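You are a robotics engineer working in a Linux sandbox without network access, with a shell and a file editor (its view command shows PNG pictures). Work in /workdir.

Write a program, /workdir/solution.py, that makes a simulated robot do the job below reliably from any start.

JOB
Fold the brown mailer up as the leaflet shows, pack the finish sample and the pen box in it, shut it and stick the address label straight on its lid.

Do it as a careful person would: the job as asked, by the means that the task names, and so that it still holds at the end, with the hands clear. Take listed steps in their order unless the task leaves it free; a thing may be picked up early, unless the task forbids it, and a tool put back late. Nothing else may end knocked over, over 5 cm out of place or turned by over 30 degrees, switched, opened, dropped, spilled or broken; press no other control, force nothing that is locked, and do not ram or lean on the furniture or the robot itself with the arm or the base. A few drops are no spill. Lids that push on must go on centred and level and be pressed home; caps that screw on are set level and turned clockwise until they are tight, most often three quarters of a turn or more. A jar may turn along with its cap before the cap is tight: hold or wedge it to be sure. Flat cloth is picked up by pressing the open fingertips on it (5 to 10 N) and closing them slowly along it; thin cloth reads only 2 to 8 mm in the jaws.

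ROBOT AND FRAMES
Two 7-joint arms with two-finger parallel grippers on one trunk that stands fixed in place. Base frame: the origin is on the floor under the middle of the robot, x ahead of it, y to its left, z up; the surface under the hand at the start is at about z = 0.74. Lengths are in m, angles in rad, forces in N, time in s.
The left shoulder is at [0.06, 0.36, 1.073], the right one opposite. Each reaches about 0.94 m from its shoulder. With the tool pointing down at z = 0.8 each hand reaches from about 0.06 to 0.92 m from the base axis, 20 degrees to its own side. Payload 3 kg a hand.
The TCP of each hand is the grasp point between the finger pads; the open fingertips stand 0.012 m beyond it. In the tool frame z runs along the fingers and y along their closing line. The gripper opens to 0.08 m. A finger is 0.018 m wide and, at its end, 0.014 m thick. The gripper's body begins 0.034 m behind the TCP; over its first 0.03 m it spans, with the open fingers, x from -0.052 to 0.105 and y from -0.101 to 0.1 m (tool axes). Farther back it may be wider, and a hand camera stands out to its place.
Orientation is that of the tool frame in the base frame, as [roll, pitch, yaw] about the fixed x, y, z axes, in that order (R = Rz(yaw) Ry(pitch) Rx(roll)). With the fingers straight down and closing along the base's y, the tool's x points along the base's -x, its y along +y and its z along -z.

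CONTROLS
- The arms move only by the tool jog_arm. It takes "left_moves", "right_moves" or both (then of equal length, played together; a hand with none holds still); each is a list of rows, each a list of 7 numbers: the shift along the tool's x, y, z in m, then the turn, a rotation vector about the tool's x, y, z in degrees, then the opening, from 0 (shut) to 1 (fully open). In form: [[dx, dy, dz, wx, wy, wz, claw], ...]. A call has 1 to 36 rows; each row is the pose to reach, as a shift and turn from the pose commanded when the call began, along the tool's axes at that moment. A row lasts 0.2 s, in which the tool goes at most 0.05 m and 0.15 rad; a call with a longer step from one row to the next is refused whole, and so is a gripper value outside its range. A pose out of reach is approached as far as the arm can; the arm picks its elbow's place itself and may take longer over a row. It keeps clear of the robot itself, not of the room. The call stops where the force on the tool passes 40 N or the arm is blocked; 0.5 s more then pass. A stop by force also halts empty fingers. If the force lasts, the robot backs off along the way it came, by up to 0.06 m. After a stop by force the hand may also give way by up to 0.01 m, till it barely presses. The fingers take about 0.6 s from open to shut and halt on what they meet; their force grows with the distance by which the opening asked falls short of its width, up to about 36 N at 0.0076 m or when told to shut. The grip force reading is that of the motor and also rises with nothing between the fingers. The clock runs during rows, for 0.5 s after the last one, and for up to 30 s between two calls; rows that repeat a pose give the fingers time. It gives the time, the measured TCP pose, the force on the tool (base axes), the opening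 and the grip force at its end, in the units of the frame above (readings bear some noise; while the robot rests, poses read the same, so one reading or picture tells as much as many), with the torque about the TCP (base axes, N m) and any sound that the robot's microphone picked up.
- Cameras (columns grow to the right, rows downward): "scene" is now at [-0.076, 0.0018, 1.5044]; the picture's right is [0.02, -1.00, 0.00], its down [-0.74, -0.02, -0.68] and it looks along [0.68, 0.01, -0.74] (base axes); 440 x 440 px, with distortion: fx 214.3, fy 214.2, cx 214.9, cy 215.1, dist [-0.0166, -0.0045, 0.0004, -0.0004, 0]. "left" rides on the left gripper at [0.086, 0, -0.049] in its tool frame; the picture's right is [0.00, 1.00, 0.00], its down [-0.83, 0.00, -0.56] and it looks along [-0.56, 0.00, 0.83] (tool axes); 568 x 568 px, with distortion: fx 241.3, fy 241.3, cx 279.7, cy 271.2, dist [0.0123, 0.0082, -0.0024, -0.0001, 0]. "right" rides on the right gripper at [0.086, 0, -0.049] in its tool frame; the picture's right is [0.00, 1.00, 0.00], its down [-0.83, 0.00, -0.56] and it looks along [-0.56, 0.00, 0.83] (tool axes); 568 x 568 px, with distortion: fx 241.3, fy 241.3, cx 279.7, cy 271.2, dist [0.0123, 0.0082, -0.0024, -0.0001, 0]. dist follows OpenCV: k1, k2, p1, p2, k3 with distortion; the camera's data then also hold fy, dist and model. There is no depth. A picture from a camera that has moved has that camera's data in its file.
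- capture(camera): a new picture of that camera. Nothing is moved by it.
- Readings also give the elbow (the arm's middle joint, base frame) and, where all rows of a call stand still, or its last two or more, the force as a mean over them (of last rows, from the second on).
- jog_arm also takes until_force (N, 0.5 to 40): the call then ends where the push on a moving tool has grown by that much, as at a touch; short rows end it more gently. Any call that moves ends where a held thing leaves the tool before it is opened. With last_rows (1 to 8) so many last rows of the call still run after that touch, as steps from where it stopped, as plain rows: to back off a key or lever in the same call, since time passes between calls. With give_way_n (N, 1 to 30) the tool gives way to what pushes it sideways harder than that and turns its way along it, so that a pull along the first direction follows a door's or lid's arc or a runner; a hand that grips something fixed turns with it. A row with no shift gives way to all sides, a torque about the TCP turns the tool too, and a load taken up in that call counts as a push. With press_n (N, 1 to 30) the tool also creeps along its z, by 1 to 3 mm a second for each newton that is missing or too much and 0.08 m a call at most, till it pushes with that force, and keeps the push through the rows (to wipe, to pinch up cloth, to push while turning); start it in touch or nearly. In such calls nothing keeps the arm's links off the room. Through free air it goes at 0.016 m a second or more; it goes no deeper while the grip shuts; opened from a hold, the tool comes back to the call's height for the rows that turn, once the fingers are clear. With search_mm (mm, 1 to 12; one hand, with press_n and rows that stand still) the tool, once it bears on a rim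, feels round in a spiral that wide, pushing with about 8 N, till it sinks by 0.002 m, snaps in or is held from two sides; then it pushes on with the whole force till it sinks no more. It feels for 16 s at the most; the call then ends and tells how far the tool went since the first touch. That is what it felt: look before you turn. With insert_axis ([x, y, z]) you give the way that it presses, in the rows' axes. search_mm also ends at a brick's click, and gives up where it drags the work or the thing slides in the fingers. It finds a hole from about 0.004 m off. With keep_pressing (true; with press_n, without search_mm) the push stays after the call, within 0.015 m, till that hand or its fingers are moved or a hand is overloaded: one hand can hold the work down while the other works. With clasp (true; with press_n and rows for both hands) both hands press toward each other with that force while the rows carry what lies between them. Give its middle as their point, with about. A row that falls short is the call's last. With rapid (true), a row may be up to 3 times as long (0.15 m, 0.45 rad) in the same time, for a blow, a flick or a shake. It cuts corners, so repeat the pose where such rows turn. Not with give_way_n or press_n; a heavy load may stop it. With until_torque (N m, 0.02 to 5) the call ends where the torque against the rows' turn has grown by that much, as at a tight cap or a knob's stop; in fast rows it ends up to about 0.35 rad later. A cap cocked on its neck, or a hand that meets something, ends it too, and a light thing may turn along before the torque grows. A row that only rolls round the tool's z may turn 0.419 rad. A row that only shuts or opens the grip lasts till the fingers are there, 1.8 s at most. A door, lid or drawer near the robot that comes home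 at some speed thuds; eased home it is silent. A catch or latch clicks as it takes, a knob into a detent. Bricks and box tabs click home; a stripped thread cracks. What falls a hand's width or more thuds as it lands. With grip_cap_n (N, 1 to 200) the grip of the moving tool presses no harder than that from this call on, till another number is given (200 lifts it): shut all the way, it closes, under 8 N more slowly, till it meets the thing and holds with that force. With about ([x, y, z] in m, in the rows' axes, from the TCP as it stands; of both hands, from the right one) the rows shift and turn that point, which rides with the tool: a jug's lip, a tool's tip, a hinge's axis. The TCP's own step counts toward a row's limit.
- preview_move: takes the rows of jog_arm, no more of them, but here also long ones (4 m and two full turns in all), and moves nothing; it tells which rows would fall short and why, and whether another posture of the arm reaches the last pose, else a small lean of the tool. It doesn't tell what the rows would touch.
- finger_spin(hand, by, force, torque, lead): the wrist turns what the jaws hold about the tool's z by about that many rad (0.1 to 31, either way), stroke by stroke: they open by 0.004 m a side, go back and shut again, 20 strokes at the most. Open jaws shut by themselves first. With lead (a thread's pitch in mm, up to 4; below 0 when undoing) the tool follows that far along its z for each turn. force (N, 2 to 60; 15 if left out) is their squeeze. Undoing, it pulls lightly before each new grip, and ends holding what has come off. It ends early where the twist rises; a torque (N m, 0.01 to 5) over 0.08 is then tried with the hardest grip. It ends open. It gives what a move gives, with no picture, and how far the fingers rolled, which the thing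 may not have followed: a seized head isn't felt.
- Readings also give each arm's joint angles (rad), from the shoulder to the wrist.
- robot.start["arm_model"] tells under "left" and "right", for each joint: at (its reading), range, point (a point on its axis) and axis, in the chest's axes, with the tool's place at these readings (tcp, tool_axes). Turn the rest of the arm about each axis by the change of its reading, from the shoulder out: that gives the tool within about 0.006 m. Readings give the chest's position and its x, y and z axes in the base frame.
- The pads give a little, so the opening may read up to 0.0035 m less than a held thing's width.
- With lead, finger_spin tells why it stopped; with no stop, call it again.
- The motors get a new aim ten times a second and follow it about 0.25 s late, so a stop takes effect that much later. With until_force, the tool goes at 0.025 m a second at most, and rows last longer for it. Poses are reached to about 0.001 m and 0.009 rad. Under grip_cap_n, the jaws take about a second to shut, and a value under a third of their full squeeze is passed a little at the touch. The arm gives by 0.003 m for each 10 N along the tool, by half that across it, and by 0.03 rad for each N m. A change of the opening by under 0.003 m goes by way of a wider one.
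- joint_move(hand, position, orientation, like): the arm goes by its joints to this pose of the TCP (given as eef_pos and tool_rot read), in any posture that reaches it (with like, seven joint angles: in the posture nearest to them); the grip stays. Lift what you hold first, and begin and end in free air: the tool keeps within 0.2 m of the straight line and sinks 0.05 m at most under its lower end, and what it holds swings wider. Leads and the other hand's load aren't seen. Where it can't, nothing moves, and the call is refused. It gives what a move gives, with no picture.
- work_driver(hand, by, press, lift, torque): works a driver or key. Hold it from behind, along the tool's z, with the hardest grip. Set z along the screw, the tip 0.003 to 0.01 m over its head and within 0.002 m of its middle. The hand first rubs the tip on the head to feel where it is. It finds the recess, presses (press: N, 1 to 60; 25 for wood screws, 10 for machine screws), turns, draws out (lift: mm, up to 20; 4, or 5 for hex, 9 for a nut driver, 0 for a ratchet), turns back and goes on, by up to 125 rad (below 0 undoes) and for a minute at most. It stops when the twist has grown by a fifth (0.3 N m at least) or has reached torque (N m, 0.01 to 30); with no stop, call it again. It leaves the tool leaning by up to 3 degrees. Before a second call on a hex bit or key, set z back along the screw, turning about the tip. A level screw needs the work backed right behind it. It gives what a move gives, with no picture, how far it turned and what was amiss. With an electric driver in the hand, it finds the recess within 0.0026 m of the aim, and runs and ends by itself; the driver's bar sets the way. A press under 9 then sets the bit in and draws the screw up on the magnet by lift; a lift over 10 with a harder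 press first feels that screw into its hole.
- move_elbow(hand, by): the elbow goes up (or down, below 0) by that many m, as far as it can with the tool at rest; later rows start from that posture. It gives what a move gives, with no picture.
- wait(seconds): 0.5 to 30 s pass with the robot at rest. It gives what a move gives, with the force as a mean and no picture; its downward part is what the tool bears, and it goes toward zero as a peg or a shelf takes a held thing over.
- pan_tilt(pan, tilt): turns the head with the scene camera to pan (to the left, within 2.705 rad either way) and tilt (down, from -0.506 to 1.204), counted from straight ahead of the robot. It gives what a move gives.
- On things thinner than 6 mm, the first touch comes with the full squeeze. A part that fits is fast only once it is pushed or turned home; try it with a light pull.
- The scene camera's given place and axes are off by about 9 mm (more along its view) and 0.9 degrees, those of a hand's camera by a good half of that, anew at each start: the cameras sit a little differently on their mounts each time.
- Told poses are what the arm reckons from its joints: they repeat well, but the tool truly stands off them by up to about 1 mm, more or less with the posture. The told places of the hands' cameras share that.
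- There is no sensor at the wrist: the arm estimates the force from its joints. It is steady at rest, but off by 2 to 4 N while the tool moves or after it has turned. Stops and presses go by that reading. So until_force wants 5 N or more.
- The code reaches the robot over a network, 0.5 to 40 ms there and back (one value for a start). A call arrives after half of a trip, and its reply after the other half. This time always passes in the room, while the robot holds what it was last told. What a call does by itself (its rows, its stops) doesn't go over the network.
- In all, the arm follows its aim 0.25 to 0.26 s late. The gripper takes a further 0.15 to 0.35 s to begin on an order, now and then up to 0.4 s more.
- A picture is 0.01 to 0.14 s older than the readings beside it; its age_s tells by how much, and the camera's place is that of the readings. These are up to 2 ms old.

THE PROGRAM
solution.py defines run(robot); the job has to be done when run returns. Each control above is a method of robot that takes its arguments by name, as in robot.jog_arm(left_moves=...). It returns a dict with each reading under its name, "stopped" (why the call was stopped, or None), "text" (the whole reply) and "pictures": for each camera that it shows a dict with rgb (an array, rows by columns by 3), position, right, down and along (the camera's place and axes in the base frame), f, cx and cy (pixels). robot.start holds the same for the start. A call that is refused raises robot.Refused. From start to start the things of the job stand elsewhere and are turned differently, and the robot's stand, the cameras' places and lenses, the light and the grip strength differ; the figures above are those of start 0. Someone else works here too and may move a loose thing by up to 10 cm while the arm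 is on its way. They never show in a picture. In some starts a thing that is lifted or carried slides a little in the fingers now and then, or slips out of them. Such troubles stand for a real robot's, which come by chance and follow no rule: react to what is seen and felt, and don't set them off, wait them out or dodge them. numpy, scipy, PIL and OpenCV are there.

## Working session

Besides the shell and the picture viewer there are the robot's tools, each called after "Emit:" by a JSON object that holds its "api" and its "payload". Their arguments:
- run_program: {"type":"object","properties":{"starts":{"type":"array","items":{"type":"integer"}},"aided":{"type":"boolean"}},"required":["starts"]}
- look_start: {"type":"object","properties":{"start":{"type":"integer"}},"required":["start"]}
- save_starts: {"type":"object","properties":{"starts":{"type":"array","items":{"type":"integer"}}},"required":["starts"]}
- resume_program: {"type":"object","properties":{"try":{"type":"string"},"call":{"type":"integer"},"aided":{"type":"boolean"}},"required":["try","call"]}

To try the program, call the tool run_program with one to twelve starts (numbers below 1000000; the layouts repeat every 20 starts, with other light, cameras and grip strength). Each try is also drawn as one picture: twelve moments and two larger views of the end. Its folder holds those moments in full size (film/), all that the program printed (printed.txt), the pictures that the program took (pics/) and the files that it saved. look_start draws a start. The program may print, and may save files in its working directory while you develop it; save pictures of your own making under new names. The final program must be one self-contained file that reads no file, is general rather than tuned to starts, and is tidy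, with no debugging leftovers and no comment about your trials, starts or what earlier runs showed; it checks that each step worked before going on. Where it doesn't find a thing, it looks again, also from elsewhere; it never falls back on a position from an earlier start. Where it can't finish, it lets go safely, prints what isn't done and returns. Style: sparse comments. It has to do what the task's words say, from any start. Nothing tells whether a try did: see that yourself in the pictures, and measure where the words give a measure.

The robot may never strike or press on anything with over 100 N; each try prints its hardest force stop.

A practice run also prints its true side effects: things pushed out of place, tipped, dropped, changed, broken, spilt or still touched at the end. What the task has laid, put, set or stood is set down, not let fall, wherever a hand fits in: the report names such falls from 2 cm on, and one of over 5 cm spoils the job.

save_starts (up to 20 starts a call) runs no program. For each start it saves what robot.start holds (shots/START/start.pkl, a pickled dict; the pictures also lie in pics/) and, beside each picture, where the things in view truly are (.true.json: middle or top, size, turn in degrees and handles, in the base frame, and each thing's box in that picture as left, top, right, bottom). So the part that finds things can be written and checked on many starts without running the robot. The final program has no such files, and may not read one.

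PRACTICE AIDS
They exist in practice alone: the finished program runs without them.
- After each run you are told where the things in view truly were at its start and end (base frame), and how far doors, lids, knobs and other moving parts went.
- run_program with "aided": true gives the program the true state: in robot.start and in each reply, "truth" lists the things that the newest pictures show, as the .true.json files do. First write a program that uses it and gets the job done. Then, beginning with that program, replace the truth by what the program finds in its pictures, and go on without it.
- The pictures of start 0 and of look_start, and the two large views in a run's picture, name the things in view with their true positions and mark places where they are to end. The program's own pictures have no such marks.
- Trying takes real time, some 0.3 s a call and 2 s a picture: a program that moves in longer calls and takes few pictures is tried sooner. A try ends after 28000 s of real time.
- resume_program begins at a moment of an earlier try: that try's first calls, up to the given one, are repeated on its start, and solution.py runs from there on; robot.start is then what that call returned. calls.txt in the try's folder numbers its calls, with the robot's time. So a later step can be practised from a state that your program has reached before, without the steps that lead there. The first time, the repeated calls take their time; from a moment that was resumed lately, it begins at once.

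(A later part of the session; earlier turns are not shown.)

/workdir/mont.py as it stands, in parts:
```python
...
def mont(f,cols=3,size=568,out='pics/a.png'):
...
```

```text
truly, at the end (base frame, m): brown mailer middle [0.485, 0.089, 0.741], turned -87.0 degrees; address label middle [0.489, 0.07, 0.8], turned -87.0 degrees; label feeder middle [0.499, -0.375, 0.777], turned -75.0 degrees; brown mailer left wall top middle [0.482, 0.169, 0.801], turned to 88.3 degrees (shut 90.0, open 0.0); brown mailer left outer wall middle [0.481, 0.172, 0.771], turned to 89.5 degrees (shut 90.0, open 0.0); brown mailer left inner wall middle [0.482, 0.165, 0.772], turned to 91.0 degrees (shut 90.0, open 0.0); brown mailer left lid wing middle [0.484, 0.156, 0.777], turned to 103.2 degrees (shut 90.0, open 0.0); brown mailer left front ear middle [0.449, 0.167, 0.772], turned to 89.5 degrees (shut 90.0, open 0.0); brown mailer lid middle [0.487, 0.089, 0.798], turned to 92.6 degrees (shut 90.0, open 0.0); brown mailer back wall middle [0.537, 0.091, 0.771], turned to 90.1 degrees (shut 90.0, open 0.0); brown mailer tuck flap middle [0.437, 0.086, 0.77], turned to 86.7 degrees (shut 90.0, open 0.0); brown mailer front wall middle [0.431, 0.086, 0.77], turned to 83.6 degrees (shut 90.0, open 0.0); brown mailer right wall top middle [0.489, 0.008, 0.801], turned to 90.0 degrees (shut 90.0, open 0.0); brown mailer right lid wing middle [0.491, 0.018, 0.777], turned to 94.2 degrees (shut 90.0, open 0.0); painted swatch middle [0.915, 0.47, 0.749], turned -109.0 degrees; brown mailer right inner wall middle [0.489, 0.012, 0.772], turned to 89.3 degrees (shut 90.0, open 0.0)
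truly, parts that move: brown mailer right lid wing turns from 90 (shut) to 0 (open) degrees: 0 at the start, -0.6 to 172 on the way, 94.2 at the end; brown mailer right back ear turns from 90 (shut) to 0 (open) degrees: 0 at the start, -7.9 to 172 on the way, 89.8 at the end; brown mailer right wall top turns from 90 (shut) to 0 (open) degrees: -0 at the start, -0.5 to 98.7 on the way, 90 at the end; brown mailer right inner wall turns from 90 (shut) to 0 (open) degrees: -0 at the start, -0 to 108.5 on the way, 89.3 at the end; brown mailer right outer wall turns from 90 (shut) to 0 (open) degrees: -0 at the start, -2.3 to 90.7 on the way, 89.5 at the end; brown mailer lid turns from 90 (shut) to 0 (open) degrees: -0 at the start, -1.6 to 92.6 on the way, 92.6 at the end; brown mailer back wall turns from 90 (shut) to 0 (open) degrees: -0 at the start, -4.2 to 96.3 on the way, 90.1 at the end; brown mailer tuck flap turns from 90 (shut) to 0 (open) degrees: -0 at the start, -30.4 to 115.7 on the way, 86.7 at the end
Done: the mailer is folded, packed, shut and labelled.

start 6138: the program ran to its end; ended at 611 s after 374 calls; force stops 0; side effects: none; picture: runs/114_start6138/film.png
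truly, at the start (base frame, m): brown mailer middle [0.514, 0.048, 0.741], turned -153.0 degrees; finish sample middle [0.417, 0.247, 0.748], turned 64.0 degrees; brown mailer inside top [0.516, 0.044, 0.743], turned -153.0 degrees; pen box middle [0.627, 0.404, 0.748], turned 110.0 degrees; address label middle [0.467, -0.316, 0.815], turned -78.0 degrees; brown mailer tuck flap middle [0.62, -0.163, 0.741], turned to -0.0 degrees (shut 90.0, open 0.0); label feeder middle [0.509, -0.307, 0.777], turned -78.0 degrees; brown mailer left front ear middle [0.569, 0.165, 0.741], turned to -0.0 degrees (shut 90.0, open 0.0); brown mailer lid middle [0.586, -0.095, 0.741], turned to -0.0 degrees (shut 90.0, open 0.0); brown mailer left lid wing middle [0.67, -0.053, 0.741], turned to 0.0 degrees (shut 90.0, open 0.0); brown mailer right lid wing middle [0.503, -0.138, 0.741], turned to 0.0 degrees (shut 90.0, open 0.0); brown mailer left inner wall middle [0.672, 0.128, 0.741], turned to -0.0 degrees (shut 90.0, open 0.0); brown mailer left wall top middle [0.644, 0.114, 0.741], turned to -0.0 degrees (shut 90.0, open 0.0); leaflet middle [0.895, -0.058, 0.873], turned -94.0 degrees; brown mailer left outer wall middle [0.615, 0.099, 0.741], turned to -0.0 degrees (shut 90.0, open 0.0); brown mailer front wall middle [0.477, 0.12, 0.741], turned to 0.0 degrees (shut 90.0, open 0.0)
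truly, at the end (base frame, m): brown mailer middle [0.484, 0.102, 0.741], turned -88.0 degrees; address label middle [0.485, 0.08, 0.8], turned -89.0 degrees; label feeder middle [0.509, -0.307, 0.777], turned -78.0 degrees; brown mailer left wall top middle [0.481, 0.182, 0.801], turned to 88.4 degrees (shut 90.0, open 0.0); brown mailer left outer wall middle [0.481, 0.185, 0.771], turned to 89.5 degrees (shut 90.0, open 0.0); brown mailer left inner wall middle [0.482, 0.178, 0.772], turned to 90.9 degrees (shut 90.0, open 0.0); brown mailer left lid wing middle [0.485, 0.169, 0.777], turned to 103.2 degrees (shut 90.0, open 0.0); brown mailer left front ear middle [0.449, 0.181, 0.772], turned to 89.4 degrees (shut 90.0, open 0.0); brown mailer lid middle [0.486, 0.102, 0.798], turned to 93.3 degrees (shut 90.0, open 0.0); brown mailer back wall middle [0.536, 0.103, 0.771], turned to 89.4 degrees (shut 90.0, open 0.0); brown mailer tuck flap middle [0.436, 0.1, 0.77], turned to 85.9 degrees (shut 90.0, open 0.0); brown mailer front wall middle [0.429, 0.1, 0.77], turned to 83.6 degrees (shut 90.0, open 0.0); brown mailer right wall top middle [0.486, 0.022, 0.801], turned to 89.9 degrees (shut 90.0, open 0.0); brown mailer right lid wing middle [0.489, 0.032, 0.777], turned to 95.6 degrees (shut 90.0, open 0.0); brown mailer right inner wall middle [0.486, 0.026, 0.772], turned to 89.4 degrees (shut 90.0, open 0.0); brown mailer right outer wall middle [0.486, 0.018, 0.771], turned to 89.5 degrees (shut 90.0, open 0.0)
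truly, parts that move: brown mailer tuck flap turns from 90 (shut) to 0 (open) degrees: -0 at the start, -31.1 to 115.2 on the way, 85.9 at the end; brown mailer left front ear turns from 90 (shut) to 0 (open) degrees: -0 at the start, -0 to 172 on the way, 89.4 at the end; brown mailer lid turns from 90 (shut) to 0 (open) degrees: -0 at the start, -2 to 93.3 on the way, 93.3 at the end; brown mailer left lid wing turns from 90 (shut) to 0 (open) degrees: 0 at the start, 0 to 172 on the way, 103.2 at the end; brown mailer right lid wing turns from 90 (shut) to 0 (open) degrees: 0 at the start, -0.5 to 172 on the way, 95.6 at the end; brown mailer left inner wall turns from 90 (shut) to 0 (open) degrees: -0 at the start, -0 to 120.9 on the way, 90.9 at the end; brown mailer left wall top turns from 90 (shut) to 0 (open) degrees: -0 at the start, -0.3 to 89.9 on the way, 88.4 at the end; brown mailer left outer wall turns from 90 (shut) to 0 (open) degrees: -0 at the start, -0.3 to 90.5 on the way, 89.5 at the end
Done: the mailer is folded, packed, shut and labelled.

start 6159: the program ran to its end; ended at 653 s after 404 calls; force stops 2, the hardest at 40 N; side effects: none; picture: runs/114_start6159/film.png
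truly, at the start (base frame, m): brown mailer middle [0.569, -0.123, 0.741], turned 18.0 degrees; finish sample middle [0.577, 0.19, 0.748], turned -26.0 degrees; brown mailer inside top [0.568, -0.119, 0.743], turned 18.0 degrees; pen box middle [0.731, 0.111, 0.748], turned -107.0 degrees; address label middle [0.599, -0.408, 0.815], turned -67.0 degrees; brown mailer left front ear middle [0.497, -0.231, 0.741], turned to -0.0 degrees (shut 90.0, open 0.0); brown mailer right lid wing middle [0.607, 0.059, 0.741], turned to 0.0 degrees (shut 90.0, open 0.0); brown mailer tuck flap middle [0.495, 0.101, 0.741], turned to -0.0 degrees (shut 90.0, open 0.0); brown mailer lid middle [0.519, 0.029, 0.741], turned to -0.0 degrees (shut 90.0, open 0.0); brown mailer left outer wall middle [0.462, -0.158, 0.741], turned to -0.0 degrees (shut 90.0, open 0.0); brown mailer left wall top middle [0.43, -0.169, 0.741], turned to -0.0 degrees (shut 90.0, open 0.0); brown mailer front wall middle [0.594, -0.2, 0.741], turned to 0.0 degrees (shut 90.0, open 0.0); label feeder middle [0.639, -0.391, 0.777], turned -67.0 degrees; brown mailer left inner wall middle [0.4, -0.179, 0.741], turned to -0.0 degrees (shut 90.0, open 0.0); brown mailer right back ear middle [0.641, -0.015, 0.741], turned to 0.0 degrees (shut 90.0, open 0.0); brown mailer back wall middle [0.543, -0.046, 0.741], turned to -0.0 degrees (shut 90.0, open 0.0)
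truly, at the end (base frame, m): brown mailer middle [0.49, 0.131, 0.741], turned -87.0 degrees; address label middle [0.493, 0.113, 0.8], turned -87.0 degrees; label feeder middle [0.639, -0.391, 0.777], turned -67.0 degrees; brown mailer left wall top middle [0.486, 0.211, 0.801], turned to 89.9 degrees (shut 90.0, open 0.0); brown mailer left outer wall middle [0.486, 0.214, 0.771], turned to 89.5 degrees (shut 90.0, open 0.0); brown mailer left lid wing middle [0.489, 0.198, 0.777], turned to 103.2 degrees (shut 90.0, open 0.0); brown mailer left inner wall middle [0.486, 0.207, 0.772], turned to 89.4 degrees (shut 90.0, open 0.0); brown mailer left front ear middle [0.454, 0.209, 0.772], turned to 89.4 degrees (shut 90.0, open 0.0); brown mailer lid middle [0.491, 0.131, 0.798], turned to 92.3 degrees (shut 90.0, open 0.0); brown mailer back wall middle [0.541, 0.133, 0.771], turned to 90.3 degrees (shut 90.0, open 0.0); brown mailer tuck flap middle [0.442, 0.128, 0.77], turned to 86.9 degrees (shut 90.0, open 0.0); brown mailer front wall middle [0.436, 0.128, 0.77], turned to 83.7 degrees (shut 90.0, open 0.0); brown mailer right wall top middle [0.495, 0.051, 0.801], turned to 90.2 degrees (shut 90.0, open 0.0); brown mailer right lid wing middle [0.496, 0.061, 0.777], turned to 95.7 degrees (shut 90.0, open 0.0); brown mailer right inner wall middle [0.494, 0.054, 0.772], turned to 89.1 degrees (shut 90.0, open 0.0); brown mailer right outer wall middle [0.495, 0.047, 0.771], turned to 89.5 degrees (shut 90.0, open 0.0)
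truly, parts that move: brown mailer left front ear turns from 90 (shut) to 0 (open) degrees: -0 at the start, -0 to 172 on the way, 89.4 at the end; brown mailer right lid wing turns from 90 (shut) to 0 (open) degrees: 0 at the start, -0.5 to 172 on the way, 95.7 at the end; brown mailer tuck flap turns from 90 (shut) to 0 (open) degrees: -0 at the start, -29.8 to 115.7 on the way, 86.9 at the end; brown mailer lid turns from 90 (shut) to 0 (open) degrees: -0 at the start, -1.6 to 92.4 on the way, 92.3 at the end; brown mailer left outer wall turns from 90 (shut) to 0 (open) degrees: -0 at the start, -0.3 to 90.5 on the way, 89.5 at the end; brown mailer left wall top turns from 90 (shut) to 0 (open) degrees: -0 at the start, -0.4 to 90.8 on the way, 89.9 at the end; brown mailer front wall turns from 90 (shut) to 0 (open) degrees: 0 at the start, 0 to 121.2 on the way, 83.7 at the end; brown mailer left inner wall turns from 90 (shut) to 0 (open) degrees: -0 at the start, -0 to 121.8 on the way, 89.4 at the end
Done: the mailer is folded, packed, shut and labelled.

start 6164: the program ran to its end; ended at 600 s after 377 calls; force stops 0; side effects: none; picture: runs/114_start6164/film.png
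truly, at the start (base frame, m): brown mailer middle [0.389, 0.091, 0.741], turned -73.0 degrees; finish sample middle [0.409, 0.392, 0.748], turned -152.0 degrees; brown mailer inside top [0.393, 0.092, 0.743], turned -73.0 degrees; pen box middle [0.626, 0.315, 0.748], turned 13.0 degrees; address label middle [0.594, -0.272, 0.815], turned -68.0 degrees; brown mailer right inner wall middle [0.44, -0.08, 0.741], turned to -0.0 degrees (shut 90.0, open 0.0); brown mailer right wall top middle [0.431, -0.049, 0.741], turned to -0.0 degrees (shut 90.0, open 0.0); brown mailer right outer wall middle [0.421, -0.017, 0.741], turned to -0.0 degrees (shut 90.0, open 0.0); brown mailer right back ear middle [0.495, 0.015, 0.741], turned to 0.0 degrees (shut 90.0, open 0.0); brown mailer right front ear middle [0.342, -0.03, 0.741], turned to -0.0 degrees (shut 90.0, open 0.0); brown mailer right lid wing middle [0.57, 0.047, 0.741], turned to 0.0 degrees (shut 90.0, open 0.0); brown mailer back wall middle [0.467, 0.114, 0.741], turned to -0.0 degrees (shut 90.0, open 0.0); brown mailer left lid wing middle [0.517, 0.226, 0.741], turned to 0.0 degrees (shut 90.0, open 0.0); label feeder middle [0.634, -0.256, 0.777], turned -68.0 degrees; brown mailer left back ear middle [0.436, 0.212, 0.741], turned to 0.0 degrees (shut 90.0, open 0.0); brown mailer lid middle [0.543, 0.137, 0.741], turned to -0.0 degrees (shut 90.0, open 0.0)
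truly, at the end (base frame, m): brown mailer middle [0.487, 0.075, 0.741], turned -87.0 degrees; address label middle [0.489, 0.057, 0.8], turned -84.0 degrees; label feeder middle [0.634, -0.256, 0.777], turned -68.0 degrees; brown mailer left wall top middle [0.483, 0.155, 0.801], turned to 89.8 degrees (shut 90.0, open 0.0); brown mailer left outer wall middle [0.483, 0.158, 0.771], turned to 89.5 degrees (shut 90.0, open 0.0); brown mailer left inner wall middle [0.483, 0.151, 0.772], turned to 89.5 degrees (shut 90.0, open 0.0); brown mailer left lid wing middle [0.486, 0.142, 0.777], turned to 103.2 degrees (shut 90.0, open 0.0); brown mailer left front ear middle [0.451, 0.153, 0.772], turned to 89.4 degrees (shut 90.0, open 0.0); brown mailer lid middle [0.488, 0.075, 0.798], turned to 92.5 degrees (shut 90.0, open 0.0); brown mailer back wall middle [0.538, 0.077, 0.771], turned to 90.2 degrees (shut 90.0, open 0.0); brown mailer tuck flap middle [0.439, 0.072, 0.77], turned to 86.8 degrees (shut 90.0, open 0.0); brown mailer front wall middle [0.432, 0.072, 0.77], turned to 83.7 degrees (shut 90.0, open 0.0); brown mailer right wall top middle [0.49, -0.006, 0.801], turned to 89.6 degrees (shut 90.0, open 0.0); sealed lacquer tin middle [0.905, -0.53, 0.778], turned -62.0 degrees; leaflet middle [0.849, -0.056, 0.873], turned -90.0 degrees; brown mailer right lid wing middle [0.492, 0.005, 0.777], turned to 95.2 degrees (shut 90.0, open 0.0)
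truly, parts that move: brown mailer right inner wall turns from 90 (shut) to 0 (open) degrees: -0 at the start, -0 to 111.2 on the way, 89.7 at the end; brown mailer right wall top turns from 90 (shut) to 0 (open) degrees: -0 at the start, -0.3 to 98.2 on the way, 89.6 at the end; brown mailer right outer wall turns from 90 (shut) to 0 (open) degrees: -0 at the start, -2.7 to 90.7 on the way, 89.5 at the end; brown mailer right back ear turns from 90 (shut) to 0 (open) degrees: 0 at the start, -7.5 to 172 on the way, 89.9 at the end; brown mailer right front ear turns from 90 (shut) to 0 (open) degrees: -0 at the start, -0.2 to 172 on the way, 89.8 at the end; brown mailer right lid wing turns from 90 (shut) to 0 (open) degrees: 0 at the start, -0.3 to 172 on the way, 95.2 at the end; brown mailer back wall turns from 90 (shut) to 0 (open) degrees: -0 at the start, -3.7 to 96.1 on the way, 90.2 at the end; brown mailer left lid wing turns from 90 (shut) to 0 (open) degrees: 0 at the start, 0 to 172 on the way, 103.2 at the end
Done: the mailer is folded, packed, shut and labelled.

start 6187: the program ran to its end; ended at 617 s after 368 calls; force stops 0; side effects: none; picture: runs/114_start6187/film.png
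truly, at the start (base frame, m): brown mailer middle [0.432, -0.128, 0.741], turned -109.0 degrees; finish sample middle [0.466, 0.269, 0.748], turned -96.0 degrees; brown mailer inside top [0.435, -0.13, 0.743], turned -109.0 degrees; pen box middle [0.683, 0.149, 0.748], turned 141.0 degrees; address label middle [0.609, -0.352, 0.815], turned -118.0 degrees; label feeder middle [0.647, -0.373, 0.777], turned -118.0 degrees; brown mailer right lid wing middle [0.554, -0.269, 0.741], turned to 0.0 degrees (shut 90.0, open 0.0); brown mailer right back ear middle [0.474, -0.251, 0.741], turned to 0.0 degrees (shut 90.0, open 0.0); brown mailer right inner wall middle [0.375, -0.297, 0.741], turned to -0.0 degrees (shut 90.0, open 0.0); brown mailer right wall top middle [0.385, -0.267, 0.741], turned to -0.0 degrees (shut 90.0, open 0.0); brown mailer right outer wall middle [0.395, -0.236, 0.741], turned to -0.0 degrees (shut 90.0, open 0.0); brown mailer lid middle [0.584, -0.18, 0.741], turned to -0.0 degrees (shut 90.0, open 0.0); brown mailer tuck flap middle [0.655, -0.204, 0.741], turned to -0.0 degrees (shut 90.0, open 0.0); brown mailer back wall middle [0.508, -0.154, 0.741], turned to -0.0 degrees (shut 90.0, open 0.0); brown mailer left inner wall middle [0.489, 0.04, 0.741], turned to -0.0 degrees (shut 90.0, open 0.0); brown mailer left wall top middle [0.478, 0.01, 0.741], turned to -0.0 degrees (shut 90.0, open 0.0)
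truly, at the end (base frame, m): brown mailer middle [0.484, 0.085, 0.741], turned -87.0 degrees; address label middle [0.487, 0.065, 0.8], turned -87.0 degrees; label feeder middle [0.647, -0.373, 0.777], turned -118.0 degrees; brown mailer left wall top middle [0.48, 0.165, 0.801], turned to 89.4 degrees (shut 90.0, open 0.0); brown mailer left outer wall middle [0.479, 0.168, 0.771], turned to 89.5 degrees (shut 90.0, open 0.0); brown mailer left inner wall middle [0.48, 0.161, 0.772], turned to 89.9 degrees (shut 90.0, open 0.0); brown mailer left lid wing middle [0.483, 0.152, 0.777], turned to 103.2 degrees (shut 90.0, open 0.0); brown mailer left front ear middle [0.448, 0.163, 0.772], turned to 89.5 degrees (shut 90.0, open 0.0); brown mailer lid middle [0.486, 0.085, 0.798], turned to 93.0 degrees (shut 90.0, open 0.0); brown mailer back wall middle [0.536, 0.088, 0.771], turned to 89.6 degrees (shut 90.0, open 0.0); brown mailer tuck flap middle [0.436, 0.082, 0.77], turned to 86.2 degrees (shut 90.0, open 0.0); brown mailer front wall middle [0.43, 0.082, 0.77], turned to 83.7 degrees (shut 90.0, open 0.0); painted swatch middle [0.915, 0.42, 0.749], turned -109.0 degrees; brown mailer right wall top middle [0.489, 0.005, 0.8], turned to 90.6 degrees (shut 90.0, open 0.0); brown mailer right lid wing middle [0.491, 0.014, 0.777], turned to 93.3 degrees (shut 90.0, open 0.0); brown mailer right inner wall middle [0.489, 0.009, 0.772], turned to 88.7 degrees (shut 90.0, open 0.0)
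truly, parts that move: brown mailer right lid wing turns from 90 (shut) to 0 (open) degrees: 0 at the start, -0.2 to 172 on the way, 93.3 at the end; brown mailer right back ear turns from 90 (shut) to 0 (open) degrees: 0 at the start, -7.6 to 172 on the way, 89.9 at the end; brown mailer right inner wall turns from 90 (shut) to 0 (open) degrees: -0 at the start, -0 to 109.2 on the way, 88.7 at the end; brown mailer right wall top turns from 90 (shut) to 0 (open) degrees: -0 at the start, -0.4 to 91.1 on the way, 90.6 at the end; brown mailer right outer wall turns from 90 (shut) to 0 (open) degrees: -0 at the start, -2.1 to 90.7 on the way, 89.5 at the end; brown mailer lid turns from 90 (shut) to 0 (open) degrees: -0 at the start, -1.8 to 93 on the way, 93 at the end; brown mailer tuck flap turns from 90 (shut) to 0 (open) degrees: -0 at the start, -30.2 to 114.5 on the way, 86.2 at the end; brown mailer back wall turns from 90 (shut) to 0 (open) degrees: -0 at the start, -3 to 95.9 on the way, 89.6 at the end
Done: the mailer is folded, packed, shut and labelled.

start 6209: the program ran to its end; ended at 578 s after 361 calls; force stops 0; side effects: none; picture: runs/114_start6209/film.png
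truly, at the start (base frame, m): brown mailer middle [0.397, 0.09, 0.741], turned -114.0 degrees; finish sample middle [0.614, 0.373, 0.748], turned -55.0 degrees; brown mailer inside top [0.4, 0.088, 0.743], turned -114.0 degrees; pen box middle [0.607, 0.213, 0.748], turned 121.0 degrees; address label middle [0.404, -0.329, 0.815], turned -65.0 degrees; brown mailer left inner wall middle [0.468, 0.253, 0.741], turned to -0.0 degrees (shut 90.0, open 0.0); brown mailer left wall top middle [0.455, 0.224, 0.741], turned to -0.0 degrees (shut 90.0, open 0.0); brown mailer left front ear middle [0.365, 0.216, 0.741], turned to -0.0 degrees (shut 90.0, open 0.0); brown mailer left outer wall middle [0.442, 0.194, 0.741], turned to -0.0 degrees (shut 90.0, open 0.0); leaflet middle [0.831, -0.095, 0.873], turned -104.0 degrees; brown mailer left back ear middle [0.511, 0.152, 0.741], turned to 0.0 degrees (shut 90.0, open 0.0); brown mailer front wall middle [0.323, 0.122, 0.741], turned to 0.0 degrees (shut 90.0, open 0.0); label feeder middle [0.443, -0.311, 0.777], turned -65.0 degrees; brown mailer right lid wing middle [0.507, -0.06, 0.741], turned to 0.0 degrees (shut 90.0, open 0.0); brown mailer tuck flap middle [0.613, -0.005, 0.741], turned to -0.0 degrees (shut 90.0, open 0.0); brown mailer left lid wing middle [0.581, 0.111, 0.741], turned to 0.0 degrees (shut 90.0, open 0.0)
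truly, at the end (base frame, m): brown mailer middle [0.485, 0.114, 0.741], turned -88.0 degrees; address label middle [0.486, 0.095, 0.8], turned -88.0 degrees; label feeder middle [0.443, -0.311, 0.777], turned -65.0 degrees; brown mailer left wall top middle [0.482, 0.194, 0.801], turned to 88.3 degrees (shut 90.0, open 0.0); brown mailer left outer wall middle [0.481, 0.198, 0.771], turned to 89.5 degrees (shut 90.0, open 0.0); brown mailer left lid wing middle [0.485, 0.181, 0.777], turned to 103.2 degrees (shut 90.0, open 0.0); brown mailer left inner wall middle [0.482, 0.19, 0.772], turned to 91.0 degrees (shut 90.0, open 0.0); brown mailer left front ear middle [0.449, 0.193, 0.772], turned to 89.4 degrees (shut 90.0, open 0.0); brown mailer lid middle [0.486, 0.114, 0.798], turned to 92.8 degrees (shut 90.0, open 0.0); brown mailer back wall middle [0.536, 0.116, 0.771], turned to 89.9 degrees (shut 90.0, open 0.0); brown mailer tuck flap middle [0.437, 0.112, 0.77], turned to 86.4 degrees (shut 90.0, open 0.0); brown mailer front wall middle [0.43, 0.112, 0.77], turned to 83.5 degrees (shut 90.0, open 0.0); brown mailer right wall top middle [0.488, 0.034, 0.801], turned to 89.7 degrees (shut 90.0, open 0.0); leaflet middle [0.831, -0.095, 0.873], turned -104.0 degrees; brown mailer right lid wing middle [0.49, 0.044, 0.777], turned to 93.8 degrees (shut 90.0, open 0.0); brown mailer right inner wall middle [0.488, 0.038, 0.772], turned to 89.6 degrees (shut 90.0, open 0.0)
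truly, parts that move: brown mailer left inner wall turns from 90 (shut) to 0 (open) degrees: -0 at the start, -0 to 121.5 on the way, 91 at the end; brown mailer left wall top turns from 90 (shut) to 0 (open) degrees: -0 at the start, -0 to 89.6 on the way, 88.3 at the end; brown mailer left front ear turns from 90 (shut) to 0 (open) degrees: -0 at the start, -0 to 172 on the way, 89.4 at the end; brown mailer left outer wall turns from 90 (shut) to 0 (open) degrees: -0 at the start, -0.5 to 90.6 on the way, 89.5 at the end; brown mailer left back ear turns from 90 (shut) to 0 (open) degrees: 0 at the start, -1.1 to 172 on the way, 89.5 at the end; brown mailer front wall turns from 90 (shut) to 0 (open) degrees: 0 at the start, 0 to 120.8 on the way, 83.5 at the end; brown mailer right lid wing turns from 90 (shut) to 0 (open) degrees: 0 at the start, -0.9 to 172 on the way, 93.8 at the end; brown mailer tuck flap turns from 90 (shut) to 0 (open) degrees: -0 at the start, -30.9 to 115.7 on the way, 86.4 at the end
Done: the mailer is folded, packed, shut and labelled.

start 6223: the program ran to its end; ended at 570 s after 343 calls; force stops 1, the hardest at 40 N; side effects: none; picture: runs/114_start6223/film.png
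truly, at the start (base frame, m): brown mailer middle [0.578, 0.047, 0.741], turned 73.0 degrees; finish sample middle [0.655, 0.292, 0.748], turned -96.0 degrees; brown mailer inside top [0.574, 0.048, 0.743], turned 73.0 degrees; pen box middle [0.418, 0.286, 0.748], turned -141.0 degrees; address label middle [0.437, -0.309, 0.815], turned -84.0 degrees; brown mailer left inner wall middle [0.526, -0.123, 0.741], turned to -0.0 degrees (shut 90.0, open 0.0); brown mailer left wall top middle [0.536, -0.092, 0.741], turned to -0.0 degrees (shut 90.0, open 0.0); brown mailer left outer wall middle [0.545, -0.061, 0.741], turned to -0.0 degrees (shut 90.0, open 0.0); brown mailer right lid wing middle [0.451, 0.183, 0.741], turned to 0.0 degrees (shut 90.0, open 0.0); label feeder middle [0.48, -0.305, 0.777], turned -84.0 degrees; brown mailer right back ear middle [0.532, 0.168, 0.741], turned to 0.0 degrees (shut 90.0, open 0.0); brown mailer left front ear middle [0.624, -0.074, 0.741], turned to -0.0 degrees (shut 90.0, open 0.0); brown mailer left back ear middle [0.472, -0.028, 0.741], turned to 0.0 degrees (shut 90.0, open 0.0); brown mailer lid middle [0.424, 0.094, 0.741], turned to -0.0 degrees (shut 90.0, open 0.0); brown mailer right wall top middle [0.62, 0.187, 0.741], turned to -0.0 degrees (shut 90.0, open 0.0); brown mailer right outer wall middle [0.611, 0.155, 0.741], turned to -0.0 degrees (shut 90.0, open 0.0)
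truly, at the end (base frame, m): brown mailer middle [0.475, 0.112, 0.741], turned -88.0 degrees; address label middle [0.437, -0.309, 0.815], turned -84.0 degrees; brown mailer lid middle [0.476, 0.112, 0.807], turned to 82.1 degrees (shut 90.0, open 0.0); brown mailer right wall top middle [0.477, 0.032, 0.801], turned to 90.4 degrees (shut 90.0, open 0.0); brown mailer tuck flap middle [0.426, 0.111, 0.787], turned to 94.4 degrees (shut 90.0, open 0.0); brown mailer right lid wing middle [0.475, 0.042, 0.785], turned to 94.5 degrees (shut 90.0, open 0.0); brown mailer left wall top middle [0.473, 0.192, 0.801], turned to 88.4 degrees (shut 90.0, open 0.0); brown mailer front wall middle [0.42, 0.11, 0.77], turned to 83.6 degrees (shut 90.0, open 0.0); brown mailer left lid wing middle [0.472, 0.179, 0.786], turned to 103.3 degrees (shut 90.0, open 0.0); brown mailer right front ear middle [0.445, 0.031, 0.772], turned to 89.6 degrees (shut 90.0, open 0.0); brown mailer right outer wall middle [0.477, 0.028, 0.771], turned to 89.5 degrees (shut 90.0, open 0.0); brown mailer back wall middle [0.526, 0.113, 0.771], turned to 90.7 degrees (shut 90.0, open 0.0); brown mailer left front ear middle [0.441, 0.191, 0.772], turned to 89.5 degrees (shut 90.0, open 0.0); brown mailer left outer wall middle [0.473, 0.195, 0.771], turned to 89.5 degrees (shut 90.0, open 0.0)
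truly, parts that move: brown mailer left inner wall turns from 90 (shut) to 0 (open) degrees: -0 at the start, -0 to 122.1 on the way, 90.9 at the end; brown mailer left wall top turns from 90 (shut) to 0 (open) degrees: -0 at the start, -0.4 to 90.1 on the way, 88.4 at the end; brown mailer left outer wall turns from 90 (shut) to 0 (open) degrees: -0 at the start, -0.2 to 90.6 on the way, 89.5 at the end; brown mailer right lid wing turns from 90 (shut) to 0 (open) degrees: 0 at the start, -0.3 to 172 on the way, 94.5 at the end; brown mailer right back ear turns from 90 (shut) to 0 (open) degrees: 0 at the start, -7.6 to 172 on the way, 89.5 at the end; brown mailer left front ear turns from 90 (shut) to 0 (open) degrees: -0 at the start, -0.1 to 172 on the way, 89.5 at the end; brown mailer left back ear turns from 90 (shut) to 0 (open) degrees: 0 at the start, -1.1 to 172 on the way, 89.5 at the end; brown mailer lid turns from 90 (shut) to 0 (open) degrees: -0 at the start, -1.9 to 82.2 on the way, 82.1 at the end
Not done: shutting it, labelling it (the lid does not stay shut).
```

View /workdir/runs/114_start6223/film.png

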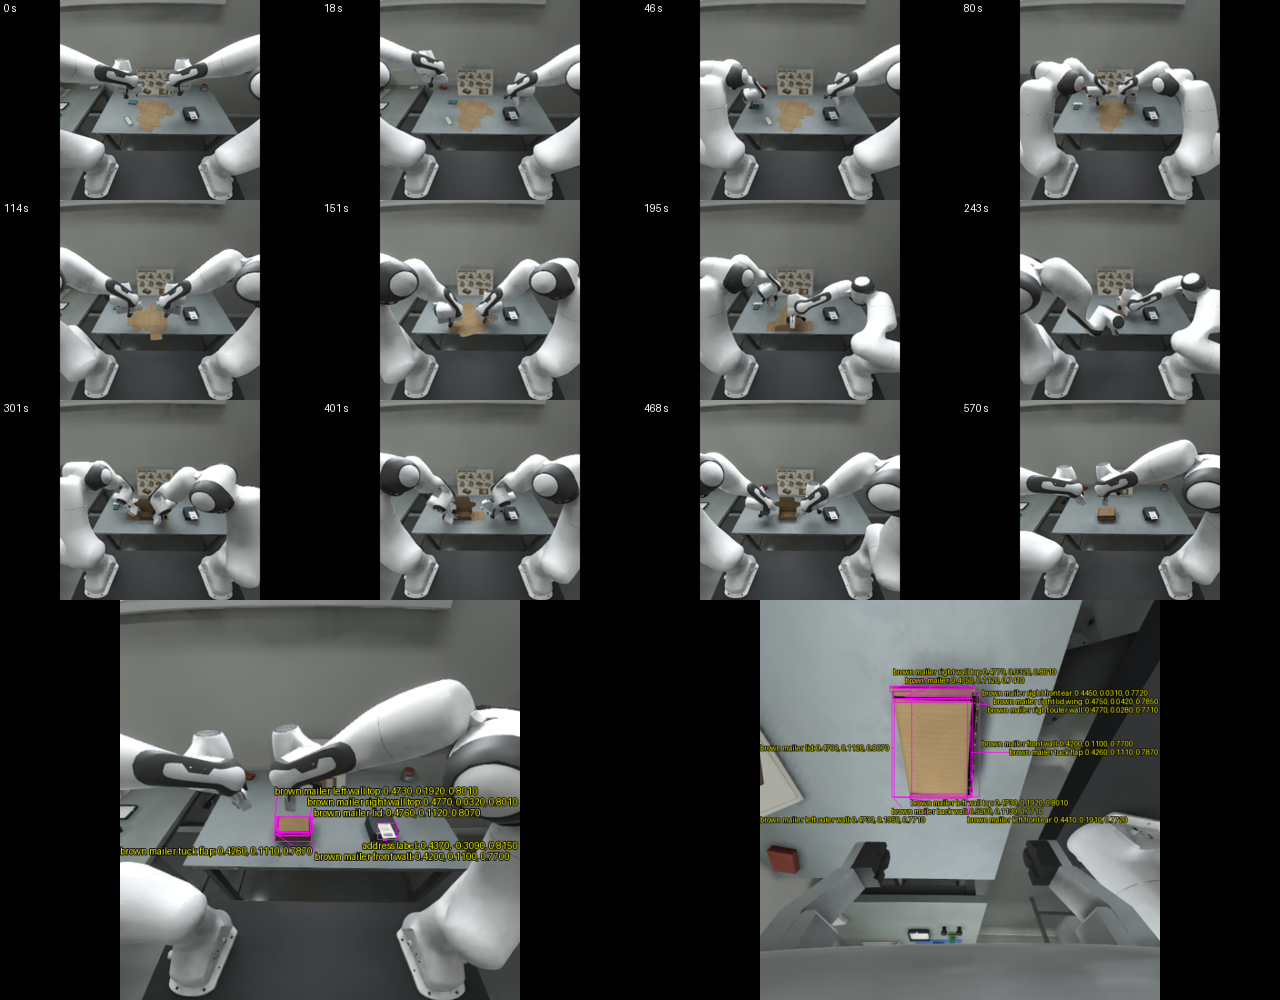

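```bash
cd /workdir; cp solution.py old/solution_114.py; ls runs/114_start6223 runs/114_start6223/film; ls runs/114_start6223/pics | grep png | tail -30; tail -45 runs/114_start6223/calls.txt | cut -c1-200; cat b.sh; cat mont.py
```

```text
runs/114_start6223:
calls.txt
film
film.png
pics
printed.txt
solution.py

runs/114_start6223/film:
00_0s.png
01_18s.png
02_46s.png
03_80s.png
04_114s.png
05_151s.png
06_195s.png
07_243s.png
08_301s.png
09_401s.png
10_468s.png
11_570s.png
270_left.png
271_right.png
295_left.png
296_right.png
298_left.png
300_left.png
304_right.png
305_scene.png
308_left.png
310_left.png
311_right.png
312_scene.png
314_left.png
315_right.png
316_left.png
322_left.png
323_right.png
325_left.png
326_right.png
330_left.png
331_right.png
345_left.png
346_right.png
355_right.png
364_left.png
365_right.png
371_left.png
372_right.png
374_left.png
375_right.png
299 498.3 s jog_arm
300 502.9 s jog_arm
301 505.8 s jog_arm
302 507.1 s jog_arm
303 508.1 s jog_arm
304 509.0 s jog_arm
305 513.7 s jog_arm
306 513.8 s capture
307 513.9 s capture
308 515.0 s jog_arm
309 517.1 s jog_arm
310 520.0 s jog_arm
311 521.6 s jog_arm
312 522.6 s wait
313 525.2 s jog_arm
314 526.2 s jog_arm
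315 526.2 s capture
316 527.8 s jog_arm
317 533.7 s jog_arm
318 535.1 s jog_arm
319 537.2 s jog_arm
320 538.9 s jog_arm
321 541.1 s jog_arm
322 542.0 s jog_arm
323 543.3 s jog_arm
324 543.4 s capture
325 543.4 s capture
326 545.3 s jog_arm
327 547.1 s jog_arm
328 548.3 s jog_arm
329 549.6 s jog_arm
330 549.6 s capture
331 549.7 s capture
332 551.4 s jog_arm
333 551.4 s capture
334 551.5 s capture
335 555.3 s jog_arm
336 556.2 s jog_arm
337 558.3 s jog_arm
338 559.5 s jog_arm
339 563.6 s jog_arm
340 564.7 s jog_arm
341 566.9 s jog_arm
342 568.0 s jog_arm
343 570.1 s jog_arm
#!/bin/bash
# b.sh first last [RUN_startN] : development build; with a run, for resuming it at stage `first`
cd /workdir/dev; cat base.py aid.py vision.py cell.py drag.py front.py sides.py pack.py close.py label.py main.py aid2.py > ../solution.py; cd ..
echo "STAGES=($1,$2)" >> solution.py
if [ -n "$3" ]; then d=$(ls -d runs/$3* | head -1); echo "STATE='$(cat $(find $d -name state$1.txt))'" >> solution.py
t=$(grep "^== s$1 " $(find $d -name log.txt) | sed 's/.*t=//'); echo $d; grep " $t s" $d/calls.txt; fi
python -m py_compile solution.py
python names.py
import sys,glob
from PIL import Image,ImageDraw
def mont(f,cols=3,size=568,out='pics/a.png'):
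    rows=(len(f)+cols-1)//cols
    W=Image.new('RGB',(size*cols,size*rows))
    for i,x in enumerate(f):
        im=Image.open(x)
        if 'scene' not in x and '/pics/' in x: im=im.rotate(180)
        im=im.resize((size,size),Image.LANCZOS); ImageDraw.Draw(im).text((4,4),x.split('/')[-1],fill=(255,255,0))
        W.paste(im,((i%cols)*size,(i//cols)*size))
    W.save(out)
if __name__=='__main__':
    f=sorted(glob.glob(f'runs/{sys.argv[1]}*/pics/*.png')); f=[x for x in f if '/000_' not in x]
    print(len(f))
    if len(sys.argv)>2: f=eval('f[%s]'%sys.argv[2])
    mont(f,int(sys.argv[3]) if len(sys.argv)>3 else 3,int(sys.argv[4]) if len(sys.argv)>4 else 568, sys.argv[5] if len(sys.argv)>5 else 'pics/a.png')
```

```bash
cd /workdir && python - <<'E'
from mont import mont
d='runs/114_start6223/pics/'
mont([d+x+'.png' for x in ('316_left','322_left','323_right','325_left','371_left','374_right')],3,568)
E
```

```text
Traceback (most recent call last):
  File "<stdin>", line 3, in <module>
  File "/workdir/mont.py", line 7, in mont
    im=Image.open(x)
FileNotFoundError: [Errno 2] No such file or directory: 'runs/114_start6223/pics/374_right.png'
```

View /workdir/pics/a.png

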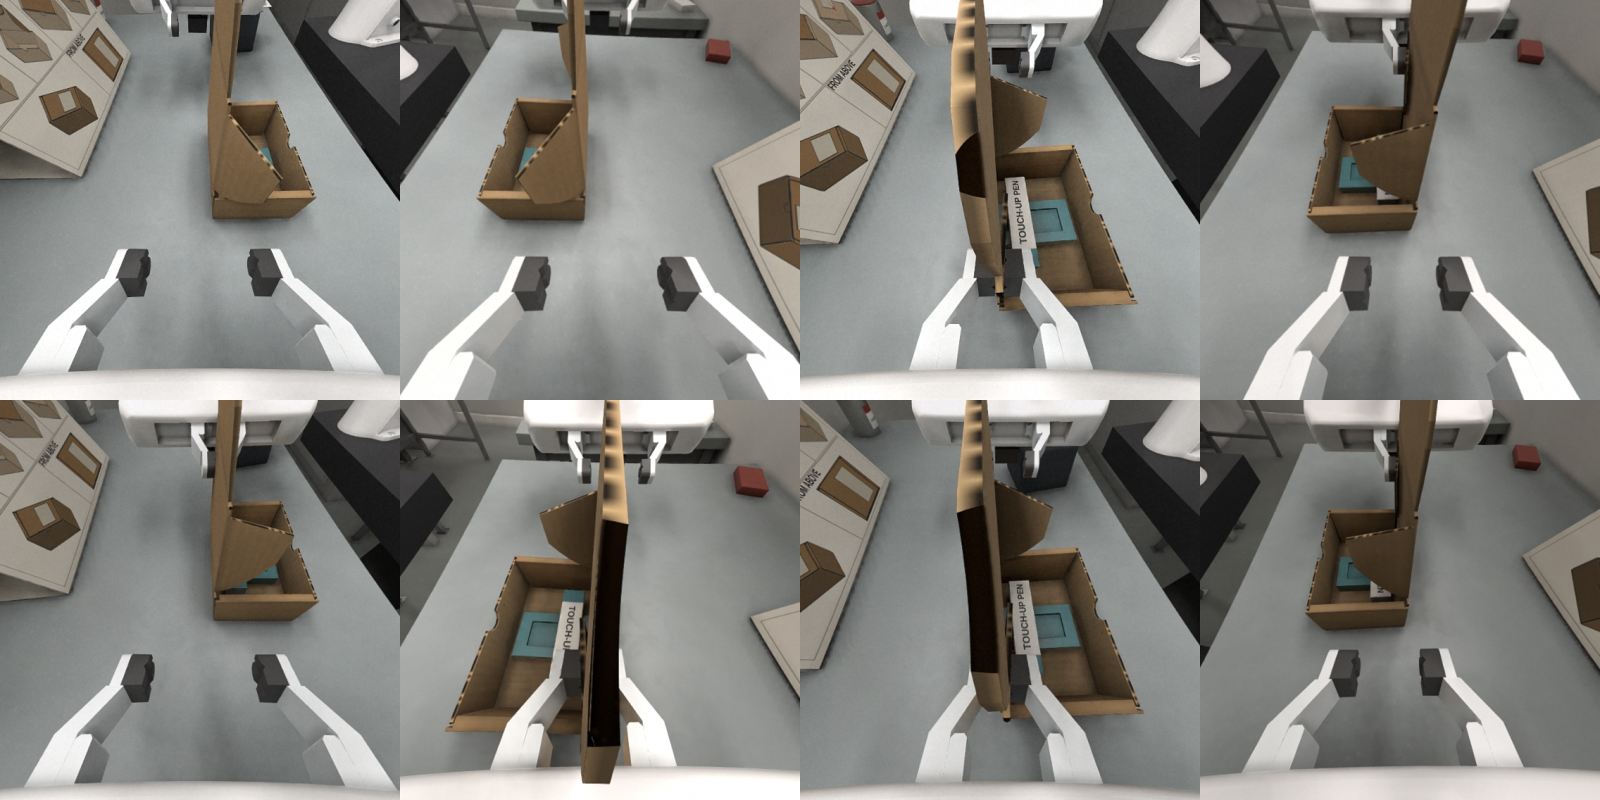

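```bash
cd /workdir && ls runs/114_start6223/pics | grep png | tail -24 | tr '\n' ' '; python mont.py 114_start6223 '-21:-1' 5 380
```

```text
304_right.png 305_scene.png 308_left.png 310_left.png 311_right.png 312_scene.png 314_left.png 315_right.png 316_left.png 322_left.png 323_right.png 325_left.png 326_right.png 330_left.png 331_right.png 345_left.png 346_right.png 355_right.png 364_left.png 365_right.png 371_left.png 372_right.png 374_left.png 375_right.png 67
```

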